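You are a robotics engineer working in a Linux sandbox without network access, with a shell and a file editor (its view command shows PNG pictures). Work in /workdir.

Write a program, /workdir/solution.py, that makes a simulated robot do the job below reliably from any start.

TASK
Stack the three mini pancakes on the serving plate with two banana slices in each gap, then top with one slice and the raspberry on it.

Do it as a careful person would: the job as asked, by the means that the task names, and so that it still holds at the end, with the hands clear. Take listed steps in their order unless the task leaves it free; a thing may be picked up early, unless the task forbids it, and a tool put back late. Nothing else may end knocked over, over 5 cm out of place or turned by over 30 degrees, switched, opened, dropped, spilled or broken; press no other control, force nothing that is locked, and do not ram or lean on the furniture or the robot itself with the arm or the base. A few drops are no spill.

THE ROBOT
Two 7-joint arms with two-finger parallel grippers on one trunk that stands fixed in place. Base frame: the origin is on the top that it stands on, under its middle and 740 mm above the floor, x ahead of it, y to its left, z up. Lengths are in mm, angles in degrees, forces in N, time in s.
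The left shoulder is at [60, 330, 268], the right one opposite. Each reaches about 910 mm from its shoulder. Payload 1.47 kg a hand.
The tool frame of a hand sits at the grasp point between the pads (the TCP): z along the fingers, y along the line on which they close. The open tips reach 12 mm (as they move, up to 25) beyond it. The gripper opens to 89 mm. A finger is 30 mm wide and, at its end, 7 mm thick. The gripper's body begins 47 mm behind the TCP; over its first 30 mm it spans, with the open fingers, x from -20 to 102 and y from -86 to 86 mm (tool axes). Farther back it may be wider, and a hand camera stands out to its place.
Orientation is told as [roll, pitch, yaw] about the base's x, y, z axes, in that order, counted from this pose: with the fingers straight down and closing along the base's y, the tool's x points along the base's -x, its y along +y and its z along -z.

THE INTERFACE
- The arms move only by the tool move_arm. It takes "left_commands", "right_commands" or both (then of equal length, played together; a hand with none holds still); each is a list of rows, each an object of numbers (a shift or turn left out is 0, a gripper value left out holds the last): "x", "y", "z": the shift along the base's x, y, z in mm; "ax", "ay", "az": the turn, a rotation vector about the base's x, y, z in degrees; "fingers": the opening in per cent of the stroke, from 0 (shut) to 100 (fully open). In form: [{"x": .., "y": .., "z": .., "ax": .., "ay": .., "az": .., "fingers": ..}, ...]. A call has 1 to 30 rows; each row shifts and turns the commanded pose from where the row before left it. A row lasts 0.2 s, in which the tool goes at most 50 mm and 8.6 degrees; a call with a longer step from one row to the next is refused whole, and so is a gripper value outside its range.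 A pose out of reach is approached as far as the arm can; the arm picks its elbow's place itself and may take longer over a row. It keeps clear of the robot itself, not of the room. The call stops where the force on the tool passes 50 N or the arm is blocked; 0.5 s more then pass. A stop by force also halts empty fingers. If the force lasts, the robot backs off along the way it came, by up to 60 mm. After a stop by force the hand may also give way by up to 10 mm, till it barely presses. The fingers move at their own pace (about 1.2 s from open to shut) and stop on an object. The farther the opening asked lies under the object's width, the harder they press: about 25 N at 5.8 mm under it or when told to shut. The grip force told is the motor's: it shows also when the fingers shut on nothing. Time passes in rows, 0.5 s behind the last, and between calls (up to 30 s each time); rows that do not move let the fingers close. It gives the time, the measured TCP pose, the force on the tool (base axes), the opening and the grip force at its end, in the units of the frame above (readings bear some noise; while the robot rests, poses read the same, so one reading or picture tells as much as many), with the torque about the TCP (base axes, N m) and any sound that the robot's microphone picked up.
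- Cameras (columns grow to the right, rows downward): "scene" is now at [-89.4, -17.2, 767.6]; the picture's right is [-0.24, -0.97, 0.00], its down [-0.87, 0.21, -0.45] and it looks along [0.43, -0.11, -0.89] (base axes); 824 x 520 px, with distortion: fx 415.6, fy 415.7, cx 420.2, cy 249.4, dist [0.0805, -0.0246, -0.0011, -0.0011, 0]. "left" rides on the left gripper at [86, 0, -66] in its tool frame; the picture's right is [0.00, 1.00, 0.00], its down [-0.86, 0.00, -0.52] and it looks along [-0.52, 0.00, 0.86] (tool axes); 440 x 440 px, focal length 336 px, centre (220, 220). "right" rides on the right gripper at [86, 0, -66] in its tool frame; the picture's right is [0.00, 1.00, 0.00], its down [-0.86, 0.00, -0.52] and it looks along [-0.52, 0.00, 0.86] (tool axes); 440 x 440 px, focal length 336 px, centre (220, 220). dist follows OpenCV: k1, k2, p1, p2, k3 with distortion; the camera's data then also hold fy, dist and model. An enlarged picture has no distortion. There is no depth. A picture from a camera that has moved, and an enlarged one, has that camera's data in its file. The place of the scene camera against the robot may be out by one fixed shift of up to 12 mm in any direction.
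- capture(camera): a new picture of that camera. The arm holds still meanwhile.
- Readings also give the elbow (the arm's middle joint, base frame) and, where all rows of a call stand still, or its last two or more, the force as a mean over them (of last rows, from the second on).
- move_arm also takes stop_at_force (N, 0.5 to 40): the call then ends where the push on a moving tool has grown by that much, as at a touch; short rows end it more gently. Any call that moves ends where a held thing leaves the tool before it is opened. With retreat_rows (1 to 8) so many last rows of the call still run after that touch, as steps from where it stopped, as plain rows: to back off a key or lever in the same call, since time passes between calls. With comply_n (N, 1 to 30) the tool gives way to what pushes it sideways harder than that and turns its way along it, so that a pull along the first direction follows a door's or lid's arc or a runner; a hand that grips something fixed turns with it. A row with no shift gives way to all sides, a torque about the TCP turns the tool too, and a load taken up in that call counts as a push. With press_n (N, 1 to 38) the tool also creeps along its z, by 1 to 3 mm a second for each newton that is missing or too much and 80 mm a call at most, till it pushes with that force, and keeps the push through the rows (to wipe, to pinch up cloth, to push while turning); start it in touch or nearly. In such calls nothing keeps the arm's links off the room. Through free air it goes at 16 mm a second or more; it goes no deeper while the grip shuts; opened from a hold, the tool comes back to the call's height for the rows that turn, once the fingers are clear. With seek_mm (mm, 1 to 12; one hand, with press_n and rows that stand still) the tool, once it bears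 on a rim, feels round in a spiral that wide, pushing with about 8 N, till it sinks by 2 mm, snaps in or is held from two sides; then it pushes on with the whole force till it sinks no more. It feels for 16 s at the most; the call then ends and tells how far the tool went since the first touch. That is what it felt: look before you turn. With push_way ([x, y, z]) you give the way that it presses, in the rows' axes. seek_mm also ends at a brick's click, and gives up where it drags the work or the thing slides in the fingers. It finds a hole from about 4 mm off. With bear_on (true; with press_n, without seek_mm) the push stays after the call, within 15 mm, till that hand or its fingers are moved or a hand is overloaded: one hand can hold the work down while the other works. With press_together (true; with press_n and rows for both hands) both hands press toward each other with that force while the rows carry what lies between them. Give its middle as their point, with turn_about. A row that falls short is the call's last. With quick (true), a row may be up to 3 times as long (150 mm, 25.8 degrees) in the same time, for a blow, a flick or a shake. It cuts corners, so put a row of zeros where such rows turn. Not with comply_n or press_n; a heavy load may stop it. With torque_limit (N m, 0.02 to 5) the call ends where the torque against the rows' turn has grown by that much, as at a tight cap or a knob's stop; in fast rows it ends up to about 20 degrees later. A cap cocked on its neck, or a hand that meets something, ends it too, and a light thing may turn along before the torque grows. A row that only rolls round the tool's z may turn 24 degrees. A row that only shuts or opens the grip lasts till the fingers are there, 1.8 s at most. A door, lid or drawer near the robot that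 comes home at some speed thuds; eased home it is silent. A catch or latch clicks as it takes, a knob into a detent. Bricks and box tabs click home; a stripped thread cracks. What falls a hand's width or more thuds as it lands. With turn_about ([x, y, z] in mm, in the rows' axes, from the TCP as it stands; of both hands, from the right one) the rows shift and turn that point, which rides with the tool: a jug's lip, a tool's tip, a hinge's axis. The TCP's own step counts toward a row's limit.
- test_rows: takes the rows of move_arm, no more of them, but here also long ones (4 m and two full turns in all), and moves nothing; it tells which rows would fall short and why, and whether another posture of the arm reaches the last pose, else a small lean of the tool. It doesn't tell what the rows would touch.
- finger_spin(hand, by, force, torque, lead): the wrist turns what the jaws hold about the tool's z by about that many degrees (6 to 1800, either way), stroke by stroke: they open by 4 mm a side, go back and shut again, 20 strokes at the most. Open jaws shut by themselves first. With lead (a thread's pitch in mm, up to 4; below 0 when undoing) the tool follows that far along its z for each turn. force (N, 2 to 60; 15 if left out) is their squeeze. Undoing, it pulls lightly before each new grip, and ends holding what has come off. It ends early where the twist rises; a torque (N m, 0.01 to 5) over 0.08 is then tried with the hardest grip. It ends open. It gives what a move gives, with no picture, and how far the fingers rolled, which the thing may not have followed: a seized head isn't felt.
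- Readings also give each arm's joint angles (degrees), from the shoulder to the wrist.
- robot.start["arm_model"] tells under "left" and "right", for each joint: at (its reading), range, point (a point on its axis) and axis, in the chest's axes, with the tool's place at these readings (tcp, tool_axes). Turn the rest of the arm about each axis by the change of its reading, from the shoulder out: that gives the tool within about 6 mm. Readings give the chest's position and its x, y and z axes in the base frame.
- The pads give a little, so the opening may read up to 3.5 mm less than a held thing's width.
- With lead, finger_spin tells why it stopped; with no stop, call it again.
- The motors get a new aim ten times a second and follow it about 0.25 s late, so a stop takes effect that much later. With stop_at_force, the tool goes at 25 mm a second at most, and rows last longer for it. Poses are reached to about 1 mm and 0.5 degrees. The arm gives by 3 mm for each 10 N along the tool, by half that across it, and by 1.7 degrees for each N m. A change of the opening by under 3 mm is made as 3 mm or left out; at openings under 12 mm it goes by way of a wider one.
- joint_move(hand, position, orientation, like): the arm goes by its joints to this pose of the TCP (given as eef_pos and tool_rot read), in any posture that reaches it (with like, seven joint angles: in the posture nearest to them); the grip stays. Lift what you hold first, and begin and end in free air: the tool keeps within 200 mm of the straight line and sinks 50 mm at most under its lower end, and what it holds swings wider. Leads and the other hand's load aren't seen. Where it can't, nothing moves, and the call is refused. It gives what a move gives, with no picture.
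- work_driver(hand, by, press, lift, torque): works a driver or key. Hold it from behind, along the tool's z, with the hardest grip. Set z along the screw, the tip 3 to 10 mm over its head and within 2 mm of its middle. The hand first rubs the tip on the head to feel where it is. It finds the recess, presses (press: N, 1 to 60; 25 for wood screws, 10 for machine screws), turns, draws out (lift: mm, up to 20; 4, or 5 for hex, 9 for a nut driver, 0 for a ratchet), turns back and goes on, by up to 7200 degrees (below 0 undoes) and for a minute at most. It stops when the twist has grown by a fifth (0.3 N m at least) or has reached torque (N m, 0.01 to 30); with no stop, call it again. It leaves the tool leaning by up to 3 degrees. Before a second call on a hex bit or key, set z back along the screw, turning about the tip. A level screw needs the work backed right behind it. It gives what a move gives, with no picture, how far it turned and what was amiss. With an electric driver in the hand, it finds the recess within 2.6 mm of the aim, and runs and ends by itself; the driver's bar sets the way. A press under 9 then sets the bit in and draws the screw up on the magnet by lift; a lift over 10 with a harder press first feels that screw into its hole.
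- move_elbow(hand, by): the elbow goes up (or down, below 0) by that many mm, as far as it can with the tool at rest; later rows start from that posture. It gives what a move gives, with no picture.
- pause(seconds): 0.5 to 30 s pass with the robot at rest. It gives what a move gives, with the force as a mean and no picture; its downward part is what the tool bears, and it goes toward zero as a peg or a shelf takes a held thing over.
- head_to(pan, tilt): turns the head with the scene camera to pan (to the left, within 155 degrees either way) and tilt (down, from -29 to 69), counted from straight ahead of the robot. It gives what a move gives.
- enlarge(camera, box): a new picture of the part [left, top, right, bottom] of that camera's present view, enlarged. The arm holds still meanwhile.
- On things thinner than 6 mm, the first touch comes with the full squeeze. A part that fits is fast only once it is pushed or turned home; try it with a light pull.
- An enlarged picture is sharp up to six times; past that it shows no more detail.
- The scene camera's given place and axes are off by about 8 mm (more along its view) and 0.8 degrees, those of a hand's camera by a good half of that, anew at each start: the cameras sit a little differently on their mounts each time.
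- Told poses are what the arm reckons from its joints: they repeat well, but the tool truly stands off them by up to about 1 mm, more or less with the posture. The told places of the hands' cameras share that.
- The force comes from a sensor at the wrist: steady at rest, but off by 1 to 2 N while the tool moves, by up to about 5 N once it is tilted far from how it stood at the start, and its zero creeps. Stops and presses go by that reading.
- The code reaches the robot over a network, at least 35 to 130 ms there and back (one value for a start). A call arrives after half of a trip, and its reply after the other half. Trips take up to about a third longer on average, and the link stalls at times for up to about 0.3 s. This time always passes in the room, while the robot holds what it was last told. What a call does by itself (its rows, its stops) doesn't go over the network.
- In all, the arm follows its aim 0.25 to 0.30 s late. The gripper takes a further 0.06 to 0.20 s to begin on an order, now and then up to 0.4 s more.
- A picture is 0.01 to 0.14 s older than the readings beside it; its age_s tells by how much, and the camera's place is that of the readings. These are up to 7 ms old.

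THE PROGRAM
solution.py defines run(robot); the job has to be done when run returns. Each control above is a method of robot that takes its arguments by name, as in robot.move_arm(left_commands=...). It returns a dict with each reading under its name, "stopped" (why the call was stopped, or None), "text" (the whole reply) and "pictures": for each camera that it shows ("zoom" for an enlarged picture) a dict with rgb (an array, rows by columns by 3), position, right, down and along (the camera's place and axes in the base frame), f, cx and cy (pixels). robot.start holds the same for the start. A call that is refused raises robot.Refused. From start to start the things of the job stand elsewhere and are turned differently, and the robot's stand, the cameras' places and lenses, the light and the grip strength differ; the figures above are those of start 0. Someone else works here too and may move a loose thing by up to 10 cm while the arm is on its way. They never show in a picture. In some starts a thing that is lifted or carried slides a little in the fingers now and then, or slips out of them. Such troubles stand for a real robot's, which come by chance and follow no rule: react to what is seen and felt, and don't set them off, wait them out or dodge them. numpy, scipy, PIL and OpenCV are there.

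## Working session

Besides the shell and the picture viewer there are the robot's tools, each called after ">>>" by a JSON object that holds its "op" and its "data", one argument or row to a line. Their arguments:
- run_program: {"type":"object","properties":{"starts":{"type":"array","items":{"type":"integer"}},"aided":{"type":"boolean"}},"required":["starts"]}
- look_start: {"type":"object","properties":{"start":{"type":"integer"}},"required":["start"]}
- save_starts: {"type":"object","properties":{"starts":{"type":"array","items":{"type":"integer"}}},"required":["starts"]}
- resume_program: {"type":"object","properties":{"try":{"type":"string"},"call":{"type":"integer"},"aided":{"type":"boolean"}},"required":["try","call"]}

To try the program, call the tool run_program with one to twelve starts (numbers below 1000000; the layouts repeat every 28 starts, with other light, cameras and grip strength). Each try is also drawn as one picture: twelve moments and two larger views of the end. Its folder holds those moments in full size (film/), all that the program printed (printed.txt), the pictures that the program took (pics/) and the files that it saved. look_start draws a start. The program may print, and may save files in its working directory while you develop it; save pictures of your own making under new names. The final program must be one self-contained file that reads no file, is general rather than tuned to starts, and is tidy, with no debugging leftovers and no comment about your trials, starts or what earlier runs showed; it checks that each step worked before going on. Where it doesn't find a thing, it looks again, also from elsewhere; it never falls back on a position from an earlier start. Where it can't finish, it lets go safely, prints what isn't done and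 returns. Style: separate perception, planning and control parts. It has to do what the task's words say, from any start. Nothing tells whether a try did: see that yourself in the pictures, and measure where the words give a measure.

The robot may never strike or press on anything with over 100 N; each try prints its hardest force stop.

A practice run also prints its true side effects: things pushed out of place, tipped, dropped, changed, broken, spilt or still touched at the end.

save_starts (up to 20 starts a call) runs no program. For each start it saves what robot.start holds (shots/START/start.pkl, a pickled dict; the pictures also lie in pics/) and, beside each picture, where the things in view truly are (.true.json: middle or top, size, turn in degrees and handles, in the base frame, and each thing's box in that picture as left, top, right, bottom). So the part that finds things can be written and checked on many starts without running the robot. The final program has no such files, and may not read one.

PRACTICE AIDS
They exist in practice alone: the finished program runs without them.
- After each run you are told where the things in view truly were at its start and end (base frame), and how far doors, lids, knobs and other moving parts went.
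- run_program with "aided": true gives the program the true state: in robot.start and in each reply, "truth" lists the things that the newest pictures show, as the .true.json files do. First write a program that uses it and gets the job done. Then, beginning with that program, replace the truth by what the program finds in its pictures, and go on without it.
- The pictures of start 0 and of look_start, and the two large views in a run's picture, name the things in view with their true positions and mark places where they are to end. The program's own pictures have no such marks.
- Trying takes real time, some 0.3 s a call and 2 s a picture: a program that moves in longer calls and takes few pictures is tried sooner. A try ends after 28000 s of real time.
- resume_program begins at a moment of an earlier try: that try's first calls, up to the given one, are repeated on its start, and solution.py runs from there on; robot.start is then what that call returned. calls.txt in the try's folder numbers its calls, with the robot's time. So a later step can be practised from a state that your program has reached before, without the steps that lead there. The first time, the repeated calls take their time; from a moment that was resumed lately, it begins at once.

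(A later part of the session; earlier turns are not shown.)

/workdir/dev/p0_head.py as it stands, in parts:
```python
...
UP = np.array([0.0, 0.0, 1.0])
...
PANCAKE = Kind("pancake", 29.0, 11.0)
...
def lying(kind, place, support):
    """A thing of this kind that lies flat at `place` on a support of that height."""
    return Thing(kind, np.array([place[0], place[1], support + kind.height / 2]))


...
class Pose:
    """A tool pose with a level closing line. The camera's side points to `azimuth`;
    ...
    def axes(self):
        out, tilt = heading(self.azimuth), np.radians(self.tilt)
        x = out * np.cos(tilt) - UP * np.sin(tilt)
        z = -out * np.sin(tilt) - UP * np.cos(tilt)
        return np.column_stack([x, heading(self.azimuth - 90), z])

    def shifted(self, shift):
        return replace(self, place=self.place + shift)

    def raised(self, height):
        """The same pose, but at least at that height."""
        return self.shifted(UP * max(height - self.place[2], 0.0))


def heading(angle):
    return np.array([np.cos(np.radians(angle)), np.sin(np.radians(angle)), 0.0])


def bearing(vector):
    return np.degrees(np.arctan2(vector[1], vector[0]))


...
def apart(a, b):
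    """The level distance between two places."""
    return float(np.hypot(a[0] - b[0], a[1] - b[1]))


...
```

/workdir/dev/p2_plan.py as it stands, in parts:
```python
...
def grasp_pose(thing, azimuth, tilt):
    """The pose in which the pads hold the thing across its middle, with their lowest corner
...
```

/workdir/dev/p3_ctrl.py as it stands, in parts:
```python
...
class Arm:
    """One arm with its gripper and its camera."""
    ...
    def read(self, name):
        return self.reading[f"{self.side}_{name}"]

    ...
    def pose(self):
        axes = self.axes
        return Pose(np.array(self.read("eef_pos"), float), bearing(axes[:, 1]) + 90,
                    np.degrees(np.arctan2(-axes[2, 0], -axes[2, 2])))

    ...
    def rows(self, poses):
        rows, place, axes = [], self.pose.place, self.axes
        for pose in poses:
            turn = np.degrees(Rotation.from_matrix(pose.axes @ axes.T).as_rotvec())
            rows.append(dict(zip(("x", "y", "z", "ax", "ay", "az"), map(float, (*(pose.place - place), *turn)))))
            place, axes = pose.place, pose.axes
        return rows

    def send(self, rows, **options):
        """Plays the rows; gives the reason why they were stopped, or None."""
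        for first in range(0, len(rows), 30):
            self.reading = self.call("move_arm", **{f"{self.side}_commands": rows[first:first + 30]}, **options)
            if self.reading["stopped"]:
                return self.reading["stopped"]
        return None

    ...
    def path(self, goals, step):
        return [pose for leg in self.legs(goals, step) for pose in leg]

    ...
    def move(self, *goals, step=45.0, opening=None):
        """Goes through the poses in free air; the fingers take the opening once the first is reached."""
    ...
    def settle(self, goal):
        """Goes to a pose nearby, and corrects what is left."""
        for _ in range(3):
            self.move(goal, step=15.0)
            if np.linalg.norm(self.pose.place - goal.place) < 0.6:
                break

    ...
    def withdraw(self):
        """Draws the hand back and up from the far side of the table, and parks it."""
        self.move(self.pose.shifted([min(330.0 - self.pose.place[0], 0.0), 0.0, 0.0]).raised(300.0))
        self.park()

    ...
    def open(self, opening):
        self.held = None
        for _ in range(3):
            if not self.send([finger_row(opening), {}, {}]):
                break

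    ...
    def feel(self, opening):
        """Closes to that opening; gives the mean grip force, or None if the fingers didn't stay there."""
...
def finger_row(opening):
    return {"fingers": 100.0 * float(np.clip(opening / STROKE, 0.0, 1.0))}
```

View /workdir/view/a.png

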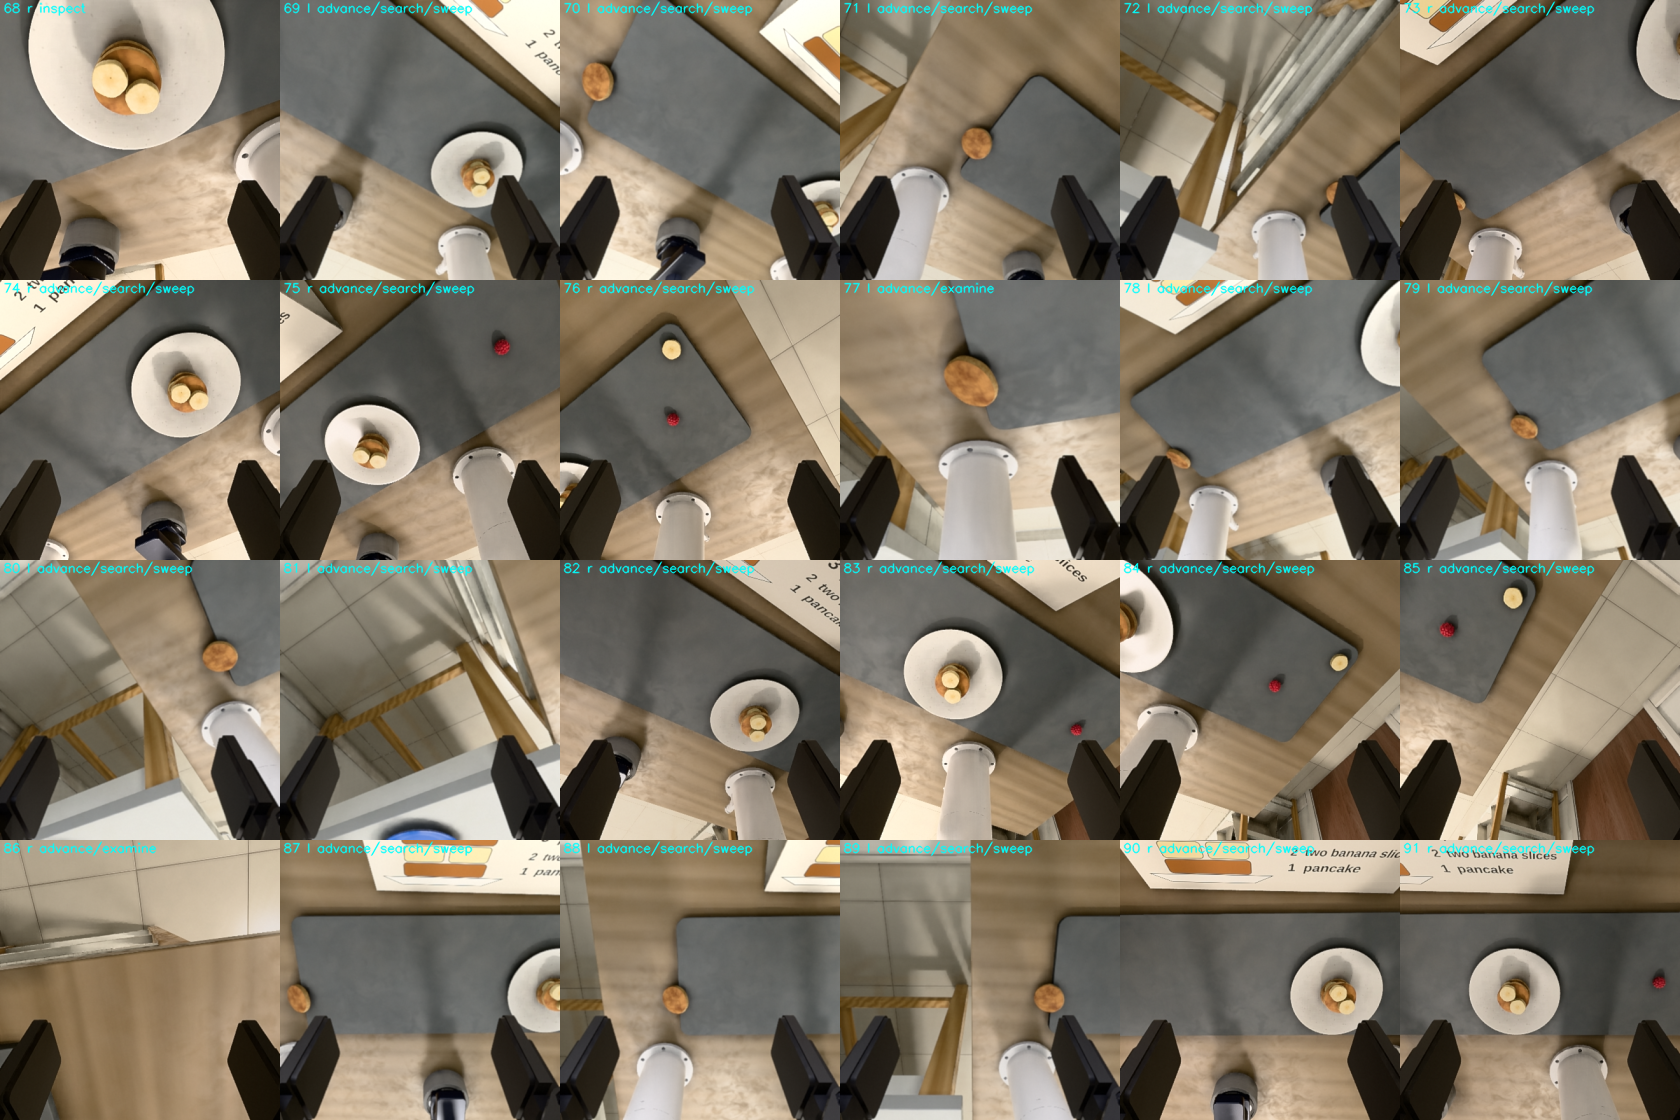

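```bash
cd /workdir && cat dev/exp_grip6.py; ls runs/01[3-8]_start0/; for f in runs/017_*/log.txt runs/018_start{0,1}/log.txt; do echo == $f; head -c 2500 $f; done 2>/dev/null
```

```text
def run(robot):
    for arm,K,p,wide,i in items(robot,turns=(-45,45),all_turns=True):
        thr=float(rng.choice([0.25,0.45,0.65])); w=27.0 if K is SLICE else 21.4; out=[]; ev=False
        for n in range(9):
            if n: arm.send([F(w+4.5)])
            t0=arm.reading['time_s']
            s=arm.send([F(w)]); dt=arm.reading['time_s']-t0
            fs=[arm.read('finger_force')]; os_=[arm.read('opening')]
            for k in range(2):
                arm.send([{}]); fs.append(arm.read('finger_force')); os_.append(arm.read('opening'))
            e=bool(s) or max(fs)>3 or max(abs(o-w) for o in os_)>1.5
            out.append(f"{np.mean(fs):.2f}"+('L' if dt>1.55 else '')+(f"EV{fs}{os_}" if e else ''))
            if np.mean(fs)>=thr and not e: break
            w-=0.4
        p=arm.pose; seq=[]
        near=lambda:min((t for t in robot.capture(camera='right')['truth'] if KN.get(t['name']) is K),key=lambda u:apart(u['centre'],arm.pose.place))
        t0=near(); c0=arm.axes.T@(t0['centre']-arm.pose.place)
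        for g in (p.shifted(UP*22),Pose(p.place+UP*22+heading(p.azimuth)*40,p.azimuth+(30 if i%2 else -30)),p.shifted(UP*22),Pose(p.place+UP*22+heading(p.azimuth)*40,p.azimuth+(30 if i%2 else -30)),p.shifted(UP*22),p.shifted(UP*4)):
            for _ in range(3):
                s=arm.send(arm.rows(arm.path([g],15))); seq.append(f"{arm.read('finger_force')}{'S' if s else ''}")
                if not s: break
        t=near(); d=arm.axes.T@(t['centre']-arm.pose.place)-c0
        log(K.name[:3],thr,round(w,1),*out,'|',*seq,'|',d.round().astype(int).tolist(),t['tilt'])
        arm.send(arm.rows([p.shifted(UP*min(max(d[2],0.5),4))]))
runs/013_start0/:
calls.txt
film
film.png
log.jsonl
pics
printed.txt
solution.py

runs/014_start0/:
calls.txt
film
film.png
log.txt
pics
printed.txt
seq.pkl
solution.py

runs/015_start0/:
calls.txt
film
film.png
log.jsonl
pics
printed.txt
solution.py

runs/016_start0/:
calls.txt
film
film.png
log.jsonl
pics
printed.txt
solution.py

runs/017_start0/:
calls.txt
film
film.png
log.txt
pics
printed.txt
solution.py

runs/018_start0/:
calls.txt
film
film.png
log.txt
pics
printed.txt
solution.py
== runs/017_start0/log.txt
ban 26.0 25.7/0.0>25.7/0.3 25.7/0.1>25.7/0.2 25.7/0.0>25.7/0.0 25.7/0.0>25.7/0.1 25.7/0.1>25.7/0.1 25.7/0.1>25.7/0.1 25.7/0.2>25.7/0.1 25.7/0.1>25.7/0.1 25.7/0.0>25.7/0.0 25.7/0.0>25.7/0.1
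spin 5.3 16.7/0.0 None ['time_s: 68.5', 'head pan, tilt: [-13.7, 63.4]', 'fingers rolled: -6.0', 'strokes: 1'] [ 0.   0.1 -0.2]
16.7/0.0
spin 5.3 15.7/0.1 None ['time_s: 77.7', 'head pan, tilt: [-13.7, 63.4]', 'fingers rolled: -6.0', 'strokes: 1'] [ 0.2  0.  -0.6]
15.7/0.1
ban 26.0 25.9/0.1>25.7/0.5 25.9/0.5>25.9/0.8 26.5/0.7>26.5/0.7 26.5/0.2>26.5/0.4 25.7/0.4>25.7/0.4 25.9/0.5>25.9/0.3 25.9/0.5>26.5/0.3 26.5/0.6>26.5/0.5 26.5/0.4>26.5/0.1 25.7/0.4>25.7/0.3
ban 25.2 25.1/1.0>25.1/0.9 25.7/0.5>25.7/0.9 25.9/0.8>25.9/0.8 25.1/0.8>25.1/0.5 25.7/0.2>25.7/0.6 25.9/1.2>25.9/0.7 25.1/1.5>25.1/0.8 25.7/1.0>25.7/0.8 25.9/1.0>25.9/1.0 25.1/1.0>25.1/0.3
ras 20.2 20.5/0.1>20.5/0.9 20.8/1.0>20.8/0.4 20.8/0.4>20.8/0.3 20.5/0.5>20.5/0.3 20.5/0.9>20.5/0.7 20.8/0.1>20.8/0.5 20.8/0.2>20.8/0.3 20.5/0.7>20.5/0.5 20.5/0.4>20.5/1.0 20.5/0.4>20.8/1.3
== runs/017_start17/log.txt
ban 26.0 26.0/0.9>26.0/0.2 26.0/0.8>26.0/0.9 26.0/0.1>26.0/0.4 26.0/0.4>26.0/0.0 26.0/0.1>26.0/0.2 26.0/0.2>26.0/0.1 26.0/0.1>26.0/0.0 26.0/0.1>26.0/0.0 26.0/0.1>26.0/0.0 26.0/0.0>26.0/0.1
spin 5.3 15.7/0.1 None ['time_s: 65.4', 'fingers rolled: -6.0', 'strokes: 1'] [-0.3 -0.6 -0. ]
15.7/0.1
spin 5.3 15.1/0.0 None ['time_s: 74.4', 'fingers rolled: -6.0', 'strokes: 1'] [ 0.3  0.4 -0.3]
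15.1/0.0
ban 25.6 25.5/0.5>25.5/0.6 25.5/0.2>25.5/0.5 26.0/0.9>26.0/0.4 26.0/0.5>26.0/0.9 25.2/0.8>25.2/0.3 25.5/0.2>25.5/0.3 25.5/0.7>25.5/0.3 26.0/0.1>26.0/0.5 26.0/0.3>26.0/0.1 25.5/0.7>25.5/0.6
ban 25.2 22.1/0.1>25.2/0.8 25.2/0.1>25.2/0.7 25.5/0.5>25.5/0.7 25.5/0.4>25.5/0.1 25.5/0.0>25.5/0.1 25.5/0.1>25.5/0.1 25.5/0.0>25.5/0.0 25.5/0.1>25.5/0.1 25.5/0.1>25.5/0.0 25.5/0.1>25.5/0.1
ras 20.2 20.4/0.0>20.4/0.1 20.4/0.0>20.4/0.1 20.4/0.1>20.4/0.0 20.4/0.0>20.4/0.1 20.4/0.0>20.4/0.1 20.4/0.1>20.4/0.1 20.4/0.0>20.4/0.0 20.4/0.0>20.4/0.1 20.4/0.1>20.4/0.1 20.4/0.0>20.4/0.0
== runs/017_start20/log.txt
ban 25.6 25.9/0.5>25.9/0.5 25.9/0.9>25.9/0.5 26.3/0.1>26.3/0.7 25.6/0.5>25.6/0.9 25.9/1.2>25.9/0.4 25.9/1.2>25.9/0.7 26.3/0.8>26.3/0.2 25.6/0.9>25.6/0.3 25.9/1.1>25.9/0.3 25.9/0.5>25.9/1.0
spin 5.1 15.5/0.0 None ['time_s: 66.0', 'head pan, tilt: [-15.5, 64.5]', 'fingers rolled: -6.0', 'strokes: 1'] [0.3 0.  0.2]
15.5/0.1
spin 5.3 15.5/0.1 None ['time_s: 75.0', 'head pan, tilt: [-15.5, 64.5]', 'fingers rolled: -6.0', 'strokes: 1'] [-0.2 -0.6 -0. ]
15.5/0.1
ban 26.0 25.9/0.1>25.9/0.8 25.9/0.2>25.9/0.1 25.9/0.0>25.9/0.2 25.9/0.0>25.9/0.1 25.9/0.0>25.9/0.2 25.9/0.1>25.9/0.1 25.9/0.0>25.9/0.1 25.9/0.1>25.9/0.2 25.9/0.0>25.9/0.2 25.9/0.1>25.9/0.0
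ban 25.6 29.5/0.3S>25.9/0.4[1.8] 25.9/0.4>25.9/0.1 25.9/0.4>25.9/0.4 25.9/0.1>25.9/0.0 25.2/0.4>25.2/0.7 25.6/0.6>25.6/0.5 25.9/0.8>25.9/0.7 25.9/1.0>25.9/0.4 25.9/0.1>25.9/0.3 25.9/0.0>25.9/0.1
ban 26.0 25.9/0.0>25.9/0.0 25.9/0.0>25.9/0.0 25.9/0.1>25.9/0.1 25.9/0.1>25.9/0.2 25.9/0.1>25.9/0.0 25.9/0.1>25.9/0.0 25.9/0.1>25.9/0.1 25.9/0.0>25.9/0.2 25.9/0.0>25.9/0.2 25.9/0.0>25.9/0.0
ras 19.8 20.5/0.5>20.5/0.3 19.4/0.9>19.4/0.1 20.2/1.1>20.2/0.7 20.2/0.8>20.5/0.6 20.5/0.7>20.5/0.4 19.4/1.2>19.4/0.8 20.2/0.2>20.2/0.4 20.5/0.9>20.5/0.7 20.5/0.3>20.5/0.5 19.4/1.2>19.4/1.1
== runs/018_start0/log.txt
ban 0.65 25.4 0.53 0.23 0.47 0.40LEV[0.4, 0.3, 0.5][25.9, 25.9, 25.9] 0.83 | 0.6 0.6 0.6 1.4 0.9 0.6 | [0, 0, 0] 0
ban 0.25 25.8 0.07 0.13 0.03 0.90 | 0.7 0.9 0.3 0.6 0.3 0.7 | [0, 0, 0] 0
ban 0.45 26.6 0.20 0.57 | 0.5 0.8 1.0 0.2 0.0 0.4 | [1, 0, 0] 0
ban 0.25 25.4 0.13 0.10 0.03 0.07 0.77 | 0.4 1.1 0.9 0.7 1.0 0.9 | [0, 0, 0] 0
ban 0.25 25.8 0.07 0.20 0.03 0.87 | 0.9 1.2 0.9 0.6 1.3 0.9 | [-1, 0, 0] 0
ban 0.45 26.2 0.43 0.20 0.53 | 0.8 0.9 0.6 0.4 0.7 0.2 | [0, 0, -1] 0
ras 0.25 20.6 0.03 0.10 0.60 | 0.4 0.2 0.3 0.1 0.6 0.5 | [0, 0, 0] 0
ras 0.45 19.8 0.10 0.07 0.03 0.07 0.80 | 1.2 0.9 1.0 0.5 0.8 1.4 | [0, -1, 0] 0
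== runs/018_start1/log.txt
ban 0.65 25.8 0.07 0.00 0.00 0.70 | 1.2 0.7 0.5 1.3 0.9 0.8 | [1, 0, 0] 0
ban 0.45 26.2 0.37 0.10 0.77 | 0.5 0.6 0.4 0.0 0.4 0.8 | [0, -1, 0] 1
ban 0.25 26.6 0.03 0.43 | 0.4 0.7 0.2 1.0 0.7 0.0 | [0, 0, -1] 0
ban 0.45 25.0 0.07 0.10 0.07 0.33 0.37 1.17 | 0.9 1.4 0.8 1.7 1.4 1.0 | [1, 1, 0] 0
ban 0.25 26.6 0.07 0.43 | 0.5 0.0 0.7 0.8 0.8 0.1 | [0, -1, 0] 0
ban 0.65 25.8 0.03 0.03 0.00 0.87 | 0.6 0.9 0.5 1.1 1.0 0.5 | [-1, 0, 0] 0
ban 0.25 26.2 0.00 0.03 0.47 | 0.4 0.3 0.4 0.5 0.7 0.5 | [1, 0, 0] 0
ban 0.45 26.2 0.10 0.33 0.47 | 0.0 0.8 0.3 0.8 0.8 0.4 | [-1, -1, 1] 0
ban 0.45 25.8 0.03 0.10 0.03 0.80 | 1.1 0.8 0.7 0.9 0.6 0.8 | [0, 0, 0] 1
ban 0.45 27.0 0.50 | 0.5 0.2 0.6 0.4 0.3 0.4 | [0, 0, 0] 0
ras 0.65 19.0 0.07 0.03 0.07 0.63 0.43 0.60 1.60 | 1.4 1.7 1.6 1.4 1.3 1.0 | [1, 0, 0] 0
ras 0.25 20.6 0.10 0.07 0.70 | 0.0 0.6 0.9 0.1 0.6 0.4 | [0, -1, 0] 1
```

```bash
cd /workdir && cat dev/explib.py | head -80; cat dev/an5.py dev/an4.py
```

```text
import numpy as np, time
from scipy.spatial.transform import Rotation as Rot
R0=np.diag([-1.,1.,-1.])
class X:
    def __init__(s,robot):
        s.r=robot; s.last=robot.start
        s.p={h:np.array(robot.start[h+'_eef_pos'],float) for h in('left','right')}
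        s.R={h:Rot.from_euler('xyz',robot.start[h+'_tool_rot'],degrees=True) for h in('left','right')}
    def go(s,h,p=None,rpy=None,w=None,step=45,hold=0,**kw):
        p=s.p[h] if p is None else np.array(p,float)
        R=s.R[h] if rpy is None else Rot.from_euler('xyz',rpy,degrees=True)
        d=p-s.p[h]; rv=np.degrees((R*s.R[h].inv()).as_rotvec())
        n=max(1,int(np.ceil(max(np.linalg.norm(d)/step,np.linalg.norm(rv)/8))))
        row=dict(zip(('x','y','z','ax','ay','az'),map(float,np.r_[d,rv]/n)))
        if w is not None: row['fingers']=float(np.clip(w/0.89,0,100))
        rows=[row]*n+[{}]*hold
        t=time.time()
        o=s.r.move_arm(**{h+'_commands':rows},**kw)
        s.last=o
        s.p[h]=p; s.R[h]=R
        if o['stopped']: s.p[h]=np.array(o[h+'_eef_pos'],float)
        print(h,'to',np.round(p,1),rpy,'w',w,'->',o[h+'_eef_pos'],o[h+'_tool_rot'],'F',o[h+'_force'],'open',o[h+'_opening'],'ff',o[h+'_finger_force'],'t',o['time_s'],o['stopped'],list(o.get('pictures',{})),round(time.time()-t,1))
        return o
def tip(w):
    y=35.465-(88.8-w)/2
    return 12+np.sqrt(55**2-y*y)-42.04
def things(o,name): return [t for t in (o['truth']['things'] if isinstance(o['truth'],dict) else o['truth']) if t['name']==name]
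BASE={'left':np.array([60.,330.]),'right':np.array([60.,-330.])}
def rot(az,tilt=0.):
    """camera side toward azimuth az; tilt>0 leans the wrist to the camera side"""
    return Rot.from_euler('z',az-180,degrees=True)*Rot.from_euler('y',-tilt,degrees=True)
def rpy(az,tilt=0.): return [round(float(v),2) for v in rot(az,tilt).as_euler('xyz',degrees=True)]
def rows_to(p0,R0_,p1,R1):
    d=np.array(p1,float)-p0; rv=np.degrees((R1*R0_.inv()).as_rotvec())
    return dict(zip(('x','y','z','ax','ay','az'),map(float,np.r_[d,rv])))
def brief(o,h): print('   J',o[h+'_joint angles'],'elbow',o[h+'_elbow'])
import json,glob,sys,numpy as np
for d in sorted(glob.glob(f'runs/{sys.argv[1]}_*'),key=lambda s:int(s.split('start')[1].split('_')[0])):
    R=[json.loads(l) for l in open(d+'/log.jsonl')]
    print(d,len(R))
    for r in R:
        f=[float(x.rstrip('S').split('/')[1]) for x in r['seq']]; o=[float(x.split('/')[0]) for x in r['seq']]
        odd=any('S' in x for x in r['seq']) or max(f)>6.5 or max(o)-min(o)>1.2 or r['up']<-1
        print('  ',r['k'],r['i'],r['w'],r['style'],r['dt'],(' '.join(r['seq'])+f" up {r['up']} **") if odd else f"{np.mean(o):.1f}/{np.mean(f):.1f}",end='\n' if odd else ';')
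    print()
import json,glob,sys,numpy as np
from collections import defaultdict
for d in sorted(glob.glob(f'runs/{sys.argv[1]}_*'),key=lambda s:int(s.split('start')[1].split('_')[0])):
    R=[json.loads(l) for l in open(d+'/log.jsonl')]
    print(d,len(R),'events',sum(r['ev'] for r in R))
    g=defaultdict(list)
    for r in R: g[r['k'],r['i'],r['w']].append(r)
    for k,v in sorted(g.items()):
        f=lambda x:f"{x[0]}/{x[1]}"
        print('  ',k[0],k[2],len(v),f(v[0]['a']),f(v[0]['c']),'..',f(v[-1]['c']),'dt',max(r['dt'] for r in v),('EV '+' '.join(f(v[-1][x]) for x in 'abc')+' '+str(v[-1]['s'])) if v[-1]['ev'] else '')
```

```bash
cd /workdir && cat > dev/exp_pan.py <<'E'

_F=open('log.txt','w')
def log(*a): _F.write(' '.join(map(str,a))+'\n'); _F.flush()
def run(robot):
    rng=np.random.default_rng(int(abs(robot.start['left_eef_pos'][2])*10))
    arms=[Arm(robot,s) for s in('left','right')]
    for a in arms: a.withdraw()
    arm=arms[0]; seen={}
    for y in (60,300):
        arm.move(Pose(np.array([320.,y,320]),0,-15))
        for t in robot.capture(camera='left')['truth']:
            if t['name']=='mini pancake' and t['tilt']<3 and apart(t['centre'],arm.base)>215: seen[tuple(t['centre'])]=t
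    near=lambda c:min((t for t in robot.capture(camera='left')['truth'] if t['name']=='mini pancake'),key=lambda u:apart(u['centre'],c))
    for c in list(seen):
        c=np.array(c,float)
        for i in range(6):
            az=bearing(c[:2]-arm.base)+rng.uniform(-40,40)
            for _ in range(4):
                p=grasp_pose(lying(PANCAKE,c,14),az,0)
                arm.move(arm.pose.raised(70),p.raised(70),p.shifted(UP*25),opening=72)
                n=np.array(near(c)['centre'],float); ok=apart(n,c)<2; c=n
                if ok: break
            arm.settle(p.shifted(UP*17)); arm.move(p,step=4)
            thr=float(rng.choice([0.18,0.3,0.42])); w=58.3; out=[]
            for k in range(10):
                if k: arm.send([finger_row(w+4.5)])
                f=arm.feel(w)
                out.append(f'{f:.2f}' if f is not None else f"EV({arm.read('finger_force')},{arm.read('opening')})")
                if f is not None and f>=thr: break
                w-=0.4
            o=arm.read('opening'); t0=near(c); c0=arm.axes.T@(t0['centre']-arm.pose.place); p=arm.pose; seq=[]
            far=Pose(p.place+UP*35+heading(p.azimuth+(60 if i%2 else -60))*70,p.azimuth+(35 if i%2 else -35))
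            for g,st in ((p.shifted(UP*35),15),(far,35),(p.shifted(UP*35),35),(p.shifted(UP*8),20)):
                for _ in range(3):
                    s=arm.send(arm.rows(arm.path([g],st))); seq.append(f"{arm.read('finger_force')}{'S' if s else ''}")
                    if not s: break
            t=near(c); d=arm.axes.T@(t['centre']-arm.pose.place)-c0
            log(thr,round(w,1),o,*out,'|',*seq,'|',d.round().astype(int).tolist(),t['tilt'])
            if np.linalg.norm(d)<4: arm.move(p.shifted(UP*0.7),step=4)
            arm.open(70); c=np.array(t['centre'],float)
        arm.move(arm.pose.raised(100))
E
cd dev && cat p0_head.py p1_see.py p2_plan.py p3_ctrl.py exp_pan.py > ../solution.py
```

```text
(no output)
```

>>> {"op": "run_program", "data": {
  "starts": [1,4,6,8,10,13],
  "aided": true
}}

```text
start 1: the program ran to its end; ended at 410 s after 391 calls; force stops 0; side effects: none; picture: runs/022_start1/film.png
truly, at the start (base frame, mm): mini pancake middle [234.0, 175.0, 20.0], turned 112.0 degrees; mini pancake middle [372.0, 206.0, 20.0], turned -24.0 degrees; mini pancake middle [243.0, 281.0, 20.0], turned 20.0 degrees; banana slice middle [406.0, -539.0, 19.0], turned 63.0 degrees; banana slice middle [434.0, -454.0, 19.0], turned 31.0 degrees; banana slice middle [291.0, -519.0, 19.0], turned -134.0 degrees; banana slice middle [306.0, -439.0, 19.0], turned -61.0 degrees; banana slice middle [374.0, -415.0, 19.0], turned 45.0 degrees; raspberry middle [402.0, -338.0, 23.0], turned -113.0 degrees; serving plate middle [359.0, -129.0, 21.0], turned 7.0 degrees; recipe card middle [574.0, -119.0, 133.0], turned -90.0 degrees; plating board middle [329.0, -117.0, 7.0], turned -88.0 degrees
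truly, at the end (base frame, mm): mini pancake middle [234.0, 171.0, 20.0], turned 111.0 degrees; mini pancake middle [371.0, 207.0, 20.0], turned -25.0 degrees; mini pancake middle [243.0, 281.0, 20.0], turned 20.0 degrees; banana slice middle [406.0, -539.0, 19.0], turned 63.0 degrees; banana slice middle [434.0, -454.0, 19.0], turned 31.0 degrees; banana slice middle [291.0, -519.0, 19.0], turned -134.0 degrees; banana slice middle [306.0, -439.0, 19.0], turned -61.0 degrees; banana slice middle [374.0, -415.0, 19.0], turned 45.0 degrees; raspberry middle [402.0, -338.0, 23.0], turned -113.0 degrees; serving plate middle [359.0, -129.0, 21.0], turned 7.0 degrees; plating board middle [329.0, -117.0, 7.0], turned -88.0 degrees; recipe card middle [574.0, -119.0, 133.0], turned -90.0 degrees

start 4: the program ran to its end; ended at 362 s after 358 calls; force stops 0; side effects: none; picture: runs/022_start4/film.png
truly, at the start (base frame, mm): mini pancake middle [184.0, 82.0, 20.0], turned 87.0 degrees; mini pancake middle [331.0, 187.0, 20.0], turned 173.0 degrees; mini pancake middle [221.0, 242.0, 20.0], turned -79.0 degrees; banana slice middle [218.0, -573.0, 19.0], turned -102.0 degrees; banana slice middle [360.0, -589.0, 19.0], turned 8.0 degrees; banana slice middle [309.0, -505.0, 19.0], turned -84.0 degrees; raspberry middle [232.0, -490.0, 23.0], turned -45.0 degrees; serving plate middle [261.0, -148.0, 21.0], turned 48.0 degrees; recipe card middle [524.0, -247.0, 133.0], turned -89.0 degrees; plating board middle [266.0, -170.0, 7.0], turned -89.0 degrees
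truly, at the end (base frame, mm): mini pancake middle [185.0, 82.0, 20.0], turned 87.0 degrees; mini pancake middle [331.0, 187.0, 20.0], turned 173.0 degrees; mini pancake middle [221.0, 242.0, 20.0], turned -79.0 degrees; banana slice middle [218.0, -573.0, 19.0], turned -102.0 degrees; banana slice middle [346.0, -444.0, 19.0], turned 177.0 degrees; banana slice middle [360.0, -589.0, 19.0], turned 8.0 degrees; banana slice middle [230.0, -448.0, 19.0], turned -92.0 degrees; banana slice middle [309.0, -505.0, 19.0], turned -84.0 degrees; raspberry middle [232.0, -490.0, 23.0], turned -45.0 degrees; serving plate middle [261.0, -148.0, 21.0], turned 48.0 degrees; plating board middle [266.0, -170.0, 7.0], turned -89.0 degrees; recipe card middle [524.0, -247.0, 133.0], turned -89.0 degrees

start 6: the program ran to its end; ended at 205 s after 197 calls; force stops 0; side effects: none; picture: runs/022_start6/film.png
truly, at the start (base frame, mm): mini pancake middle [189.0, 193.0, 20.0], turned -7.0 degrees; mini pancake middle [300.0, 184.0, 20.0], turned 75.0 degrees; mini pancake middle [272.0, 297.0, 20.0], turned -82.0 degrees; banana slice middle [216.0, 28.0, 19.0], turned 128.0 degrees; banana slice middle [327.0, -282.0, 19.0], turned 56.0 degrees; banana slice middle [209.0, -305.0, 19.0], turned 95.0 degrees; banana slice middle [377.0, -336.0, 19.0], turned -93.0 degrees; serving plate middle [245.0, -110.0, 21.0], turned -90.0 degrees; recipe card middle [508.0, -30.0, 133.0], turned -91.0 degrees; plating board middle [270.0, -50.0, 7.0], turned -90.0 degrees
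truly, at the end (base frame, mm): mini pancake middle [189.0, 193.0, 20.0], turned -7.0 degrees; mini pancake middle [301.0, 186.0, 20.0], turned 77.0 degrees; mini pancake middle [272.0, 297.0, 20.0], turned -82.0 degrees; banana slice middle [216.0, 28.0, 19.0], turned 128.0 degrees; banana slice middle [327.0, -282.0, 19.0], turned 56.0 degrees; banana slice middle [192.0, -413.0, 19.0], turned 168.0 degrees; banana slice middle [209.0, -305.0, 19.0], turned 95.0 degrees; banana slice middle [377.0, -336.0, 19.0], turned -93.0 degrees; raspberry middle [288.0, -459.0, 23.0], turned -90.0 degrees; serving plate middle [245.0, -110.0, 21.0], turned -90.0 degrees; plating board middle [270.0, -50.0, 7.0], turned -90.0 degrees; recipe card middle [508.0, -30.0, 133.0], turned -91.0 degrees

start 8: the program ran to its end; ended at 383 s after 375 calls; force stops 0; side effects: none; picture: runs/022_start8/film.png
truly, at the start (base frame, mm): mini pancake middle [207.0, 79.0, 20.0], turned -81.0 degrees; mini pancake middle [362.0, 200.0, 20.0], turned -72.0 degrees; mini pancake middle [213.0, 241.0, 20.0], turned -57.0 degrees; banana slice middle [183.0, -502.0, 19.0], turned 170.0 degrees; banana slice middle [364.0, -421.0, 19.0], turned -129.0 degrees; banana slice middle [301.0, -449.0, 19.0], turned -44.0 degrees; banana slice middle [198.0, -457.0, 19.0], turned 154.0 degrees; banana slice middle [322.0, -367.0, 19.0], turned -68.0 degrees; raspberry middle [301.0, -504.0, 23.0], turned -122.0 degrees; serving plate middle [246.0, -110.0, 21.0], turned 44.0 degrees; recipe card middle [526.0, -86.0, 133.0], turned -90.0 degrees; plating board middle [279.0, -85.0, 7.0], turned -92.0 degrees
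truly, at the end (base frame, mm): mini pancake middle [206.0, 79.0, 20.0], turned -81.0 degrees; mini pancake middle [362.0, 200.0, 20.0], turned -73.0 degrees; mini pancake middle [213.0, 241.0, 20.0], turned -57.0 degrees; banana slice middle [183.0, -502.0, 19.0], turned 170.0 degrees; banana slice middle [364.0, -421.0, 19.0], turned -129.0 degrees; banana slice middle [301.0, -449.0, 19.0], turned -44.0 degrees; banana slice middle [198.0, -457.0, 19.0], turned 154.0 degrees; banana slice middle [322.0, -367.0, 19.0], turned -68.0 degrees; raspberry middle [301.0, -504.0, 23.0], turned -122.0 degrees; serving plate middle [246.0, -110.0, 21.0], turned 44.0 degrees; plating board middle [279.0, -85.0, 7.0], turned -92.0 degrees; recipe card middle [526.0, -86.0, 133.0], turned -90.0 degrees

start 10: the program ran to its end; ended at 382 s after 362 calls; force stops 1, the hardest at 50 N; side effects: none; picture: runs/022_start10/film.png
truly, at the start (base frame, mm): mini pancake middle [197.0, 57.0, 20.0], turned 114.0 degrees; mini pancake middle [366.0, 177.0, 20.0], turned -88.0 degrees; mini pancake middle [235.0, 336.0, 20.0], turned 114.0 degrees; banana slice middle [359.0, -450.0, 19.0], turned 4.0 degrees; banana slice middle [300.0, -452.0, 19.0], turned -164.0 degrees; banana slice middle [190.0, -308.0, 19.0], turned 26.0 degrees; banana slice middle [186.0, -451.0, 19.0], turned -19.0 degrees; banana slice middle [339.0, -336.0, 19.0], turned 155.0 degrees; raspberry middle [271.0, -324.0, 23.0], turned -127.0 degrees; serving plate middle [256.0, -114.0, 21.0], turned -91.0 degrees; recipe card middle [527.0, -28.0, 133.0], turned -91.0 degrees; plating board middle [282.0, -54.0, 7.0], turned -91.0 degrees
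truly, at the end (base frame, mm): mini pancake middle [195.0, 59.0, 20.0], turned 115.0 degrees; mini pancake middle [366.0, 174.0, 20.0], turned -87.0 degrees; mini pancake middle [235.0, 336.0, 20.0], turned 114.0 degrees; banana slice middle [359.0, -450.0, 19.0], turned 4.0 degrees; banana slice middle [300.0, -452.0, 19.0], turned -164.0 degrees; banana slice middle [190.0, -308.0, 19.0], turned 26.0 degrees; banana slice middle [186.0, -451.0, 19.0], turned -19.0 degrees; banana slice middle [339.0, -336.0, 19.0], turned 155.0 degrees; raspberry middle [271.0, -324.0, 23.0], turned -127.0 degrees; serving plate middle [256.0, -114.0, 21.0], turned -91.0 degrees; recipe card middle [535.0, -9.0, 133.0], turned -86.0 degrees; plating board middle [282.0, -54.0, 7.0], turned -91.0 degrees

start 13: the program ran to its end; ended at 425 s after 387 calls; force stops 0; side effects: none; picture: runs/022_start13/film.png
truly, at the start (base frame, mm): mini pancake middle [219.0, -41.0, 20.0], turned -77.0 degrees; mini pancake middle [200.0, 89.0, 20.0], turned -88.0 degrees; mini pancake middle [234.0, 288.0, 20.0], turned -166.0 degrees; banana slice middle [259.0, -533.0, 19.0], turned -17.0 degrees; banana slice middle [341.0, -341.0, 19.0], turned 92.0 degrees; banana slice middle [205.0, -513.0, 19.0], turned 123.0 degrees; banana slice middle [213.0, -308.0, 19.0], turned -151.0 degrees; banana slice middle [348.0, -475.0, 19.0], turned -11.0 degrees; raspberry middle [307.0, -384.0, 23.0], turned -82.0 degrees; serving plate middle [245.0, -178.0, 21.0], turned -88.0 degrees; recipe card middle [526.0, -44.0, 133.0], turned -91.0 degrees; plating board middle [268.0, -117.0, 7.0], turned -88.0 degrees
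truly, at the end (base frame, mm): mini pancake middle [221.0, -40.0, 20.0], turned -78.0 degrees; mini pancake middle [198.0, 89.0, 20.0], turned -88.0 degrees; mini pancake middle [234.0, 288.0, 20.0], turned -166.0 degrees; banana slice middle [259.0, -533.0, 19.0], turned -17.0 degrees; banana slice middle [341.0, -341.0, 19.0], turned 92.0 degrees; banana slice middle [205.0, -513.0, 19.0], turned 123.0 degrees; banana slice middle [213.0, -308.0, 19.0], turned -151.0 degrees; banana slice middle [348.0, -475.0, 19.0], turned -11.0 degrees; raspberry middle [307.0, -384.0, 23.0], turned -82.0 degrees; serving plate middle [245.0, -178.0, 21.0], turned -88.0 degrees; plating board middle [268.0, -117.0, 7.0], turned -88.0 degrees; recipe card middle [526.0, -44.0, 133.0], turned -91.0 degrees
```

```bash
cd /workdir && cat runs/022_start10/printed.txt | head; head -20 runs/022_start10/calls.txt; grep -n -i "stop" runs/022_start10/calls.txt | head; cat runs/022_*/log.txt | sort | cut -c1-150
```

```text
1 1.0 s move_arm
2 7.8 s move_arm
3 9.1 s move_arm
4 10.3 s move_arm
5 14.9 s move_arm
6 18.8 s move_arm
7 18.9 s capture
8 21.5 s move_arm
9 21.6 s capture
10 25.2 s move_arm
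11 25.3 s capture
12 26.3 s move_arm
13 27.2 s move_arm
14 28.0 s move_arm
15 29.7 s move_arm
16 30.7 s move_arm
17 31.5 s move_arm
18 32.4 s move_arm
19 33.4 s move_arm
20 34.5 s move_arm
0.18 55.9 56.0 0.03 0.07 0.00 0.07 0.07 0.07 1.17 | 0.8 0.7 1.2 1.4 | [0, 0, 1] 0
0.18 55.9 56.1 0.13 0.08 0.10 0.00 0.18 0.10 0.37 | 0.4 0.4 1.0 0.6 | [-1, -1, 1] 0
0.18 56.3 56.3 0.10 0.03 0.07 0.10 0.07 0.70 | 0.7 0.5 0.8 0.8 | [0, 0, 0] 0
0.18 56.3 56.4 0.07 0.03 0.07 0.07 0.03 0.73 | 0.7 1.1 0.9 0.5 | [0, 0, 1] 0
0.18 56.7 56.3 0.07 0.00 0.03 0.07 0.80 | 1.5 0.8 1.1 1.2 | [0, 0, 1] 0
0.18 56.7 56.3 0.07 0.10 0.00 0.07 0.30 | 0.6 0.3 0.3 0.3 | [0, 0, 1] 0
0.18 56.7 56.7 0.00 0.07 0.00 0.07 0.97 | 0.7 1.1 1.6 1.3 | [1, 0, 1] 0
0.18 56.7 56.7 0.03 0.03 0.10 0.10 0.83 | 0.6 0.8 0.7 0.2 | [1, 0, 0] 1
0.18 56.7 56.8 0.03 0.10 0.07 0.03 0.67 | 0.5 1.3 0.5 1.0 | [0, 0, 1] 0
0.18 56.7 56.8 0.10 0.10 0.07 0.03 1.07 | 0.7 0.9 0.0 0.4 | [0, -1, 1] 0
0.18 56.7 57.0 0.07 0.03 0.03 0.07 0.67 | 0.3 0.6 0.3 0.4 | [0, -1, 1] 0
0.18 57.1 57.3 0.00 0.03 0.10 0.50 | 0.5 0.6 0.1 1.0 | [1, -1, 2] 0
0.18 57.1 57.3 0.07 0.07 0.03 0.53 | 0.6 1.1 0.4 0.5 | [-1, 0, 0] 0
0.18 57.1 57.3 0.10 0.07 0.03 0.53 | 0.1 0.1 0.9 0.4 | [0, 1, 1] 0
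0.18 57.1 57.4 0.07 0.07 0.03 0.53 | 0.3 0.4 0.5 0.6 | [0, 0, 0] 0
0.18 57.1 57.4 0.07 0.07 0.07 0.40 | 0.5 0.6 0.1 0.5 | [0, 0, 0] 1
0.18 57.5 57.2 0.10 0.07 0.77 | 0.8 0.6 0.6 0.8 | [0, 1, 1] 0
0.18 57.5 57.3 0.00 0.10 0.63 | 0.5 0.6 0.5 0.7 | [0, -1, 0] 0
0.18 57.5 57.3 0.07 0.07 0.43 | 0.5 0.7 0.1 0.0 | [0, 0, 0] 0
0.18 57.5 57.6 0.03 0.03 0.43 | 0.8 1.0 0.4 0.2 | [0, 1, 1] 1
0.18 57.5 57.6 0.07 0.07 0.40 | 0.4 0.4 0.4 0.3 | [0, 0, 0] 1
0.18 57.5 57.6 0.07 0.10 0.63 | 0.6 0.7 0.7 0.0 | [0, -1, 0] 0
0.18 57.5 57.6 0.13 0.13 0.60 | 0.2 0.0S 0.4 0.2 0.8 | [0, 1, 0] 0
0.18 57.9 57.6 0.07 0.40 | 0.0 0.1 0.1 0.0 | [0, 0, 8] 0
0.3 55.9 56.0 0.03 0.07 0.00 0.07 0.10 0.07 0.77 | 0.7 1.0 0.9 1.0 | [0, 0, 1] 0
0.3 55.9 56.1 0.07 0.07 0.07 0.03 0.07 0.07 0.97 | 1.3 1.2 1.1 0.6 | [0, 0, 1] 1
0.3 56.3 56.3 0.03 0.03 0.00 0.03 0.07 0.40 | 1.2 0.9 0.7 0.7 | [-1, 0, 1] 0
0.3 56.3 56.3 0.10 0.13 0.03 0.07 0.03 0.83 | 0.6 1.3 0.3 0.4 | [0, 0, 0] 0
0.3 56.3 56.3 0.13 0.03 0.00 0.00 0.10 0.37 | 0.7 0.3 0.4 1.0 | [0, -1, 1] 0
0.3 56.3 56.3 0.13 0.03 0.10 0.03 0.03 0.67 | 1.2 0.8 0.5 0.5 | [0, 0, 0] 1
0.3 56.7 56.3 0.10 0.03 0.00 0.07 0.33 | 0.1 0.6 0.2 0.1 | [0, 0, 1] 0
0.3 56.7 56.8 0.00 0.22 0.10 0.13 0.67 | 1.2 0.5 0.1 0.3 | [0, 0, 0] 0
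0.3 56.7 56.8 0.07 0.10 0.07 0.13 0.77 | 0.7 0.9 0.8 0.8 | [0, 0, 1] 0
0.3 56.7 56.8 0.10 0.10 0.03 0.07 0.67 | 1.2 0.5 0.9 0.7 | [0, 1, 1] 0
0.3 57.1 56.7 0.00 0.03 0.07 0.53 | 0.2 0.1 0.3 0.4 | [-1, 0, 1] 0
0.3 57.1 57.1 0.03 0.03 0.03 0.93 | 0.3 0.1 0.3 0.1 | [0, 1, 0] 0
0.3 57.1 57.2 0.03 0.07 0.07 0.90 | 1.1 0.5 0.6 0.4 | [1, 0, 1] 0
0.3 57.1 57.3 0.07 0.00 0.07 0.77 | 0.6 1.0 1.1 0.6 | [0, 0, 1] 0
0.3 57.1 57.3 0.07 0.03 0.13 0.90 | 0.5 0.2 0.8 0.8 | [-1, 0, 1] 0
0.3 57.1 57.4 0.07 0.03 0.13 0.43 | 0.3 0.3 1.1 0.6 | [0, 0, 1] 0
0.3 57.5 57.2 0.03 0.07 0.40 | 0.9 0.4 0.3 0.3 | [0, -1, 0] 0
0.3 57.5 57.3 0.00 0.00 0.33 | 0.6 0.7 0.5 0.1 | [-1, 0, 0] 0
0.3 57.5 57.3 0.03 0.03 0.63 | 0.5 0.2 0.4 0.3 | [-1, 0, 1] 0
0.3 57.5 57.4 0.10 0.07 0.50 | 0.3 0.3 0.4 0.3 | [0, 1, 0] 0
0.3 57.5 57.6 0.10 0.10 0.70 | 0.1 0.9 0.6 0.3 | [1, 0, 1] 0
0.3 57.5 57.7 0.03 0.03 0.87 | 0.0 0.9 0.1 0.5 | [0, 0, 1] 0
0.42 55.9 56.0 0.03 0.07 0.00 0.07 0.00 0.07 0.87 | 0.8 0.6 0.3 0.5 | [1, 0, 0] 0
0.42 56.3 56.0 0.00 0.07 0.07 0.13 0.40 0.57 | 0.2 0.7 0.8 0.5 | [0, 0, 0] 0
0.42 56.3 56.3 0.03 0.03 0.07 0.33 0.00 0.70 | 0.8 1.0 1.3 0.8 | [0, 1, 0] 0
0.42 56.3 56.4 0.07 0.07 0.03 0.03 0.07 0.80 | 0.6 0.6 1.5 0.7 | [0, -1, 0] 1
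0.42 56.7 56.3 0.10 0.07 0.03 0.03 0.90 | 0.1 0.3 1.1 0.3 | [0, 0, 0] 0
0.42 56.7 56.4 0.00 0.07 0.07 0.07 0.97 | 0.8 0.9 0.2 0.7 | [0, 0, 1] 1
0.42 56.7 56.7 0.03 0.07 0.07 0.07 0.93 | 0.9 0.2 0.2 0.6 | [0, -1, 0] 0
0.42 56.7 56.8 0.00 0.07 0.03 0.07 0.90 | 0.6 0.9 0.9 0.2 | [0, 0, 1] 0
0.42 56.7 56.8 0.13 0.03 0.03 0.00 0.67 | 0.7 0.8 0.1 1.0 | [0, 0, 1] 0
0.42 56.7 57.0 0.03 0.07 0.00 0.07 0.60 | 0.1 0.5 0.6 1.1 | [1, 0, 1] 0
0.42 57.1 56.7 0.03 0.07 0.03 0.60 | 0.7 0.2 0.4 0.7 | [0, 1, 0] 0
0.42 57.1 56.8 0.07 0.13 0.03 0.80 | 0.7 0.7 0.7 0.3 | [-1, 0, 0] 0
0.42 57.1 57.1 0.03 0.07 0.13 0.47 | 0.5 0.5 0.4 0.8 | [0, -1, 0] 0
0.42 57.1 57.2 0.10 0.00 0.03 0.70 | 0.8 0.8 0.6 0.3 | [0, 0, 1] 0
0.42 57.1 57.4 0.03 0.13 0.00 0.73 | 0.2 0.7 0.9 0.1 | [0, 1, 1] 0
0.42 57.5 57.2 0.07 0.00 0.57 | 0.3 0.3 0.1 0.8 | [0, -1, 0] 0
0.42 57.5 57.4 0.03 0.07 0.60 | 0.8 0.7 0.1 0.1 | [-1, 0, 1] 0
0.42 57.5 57.4 0.03 0.13 0.70 | 0.8 0.4 0.9 0.6 | [-1, 0, 1] 0
0.42 57.5 57.6 0.07 0.10 0.47 | 0.7 0.6 0.8 0.4 | [0, 1, 0] 0
0.42 57.9 57.7 0.10 0.42 | 0.5 0.8 0.8 0.1 | [1, 1, 0] 0
```

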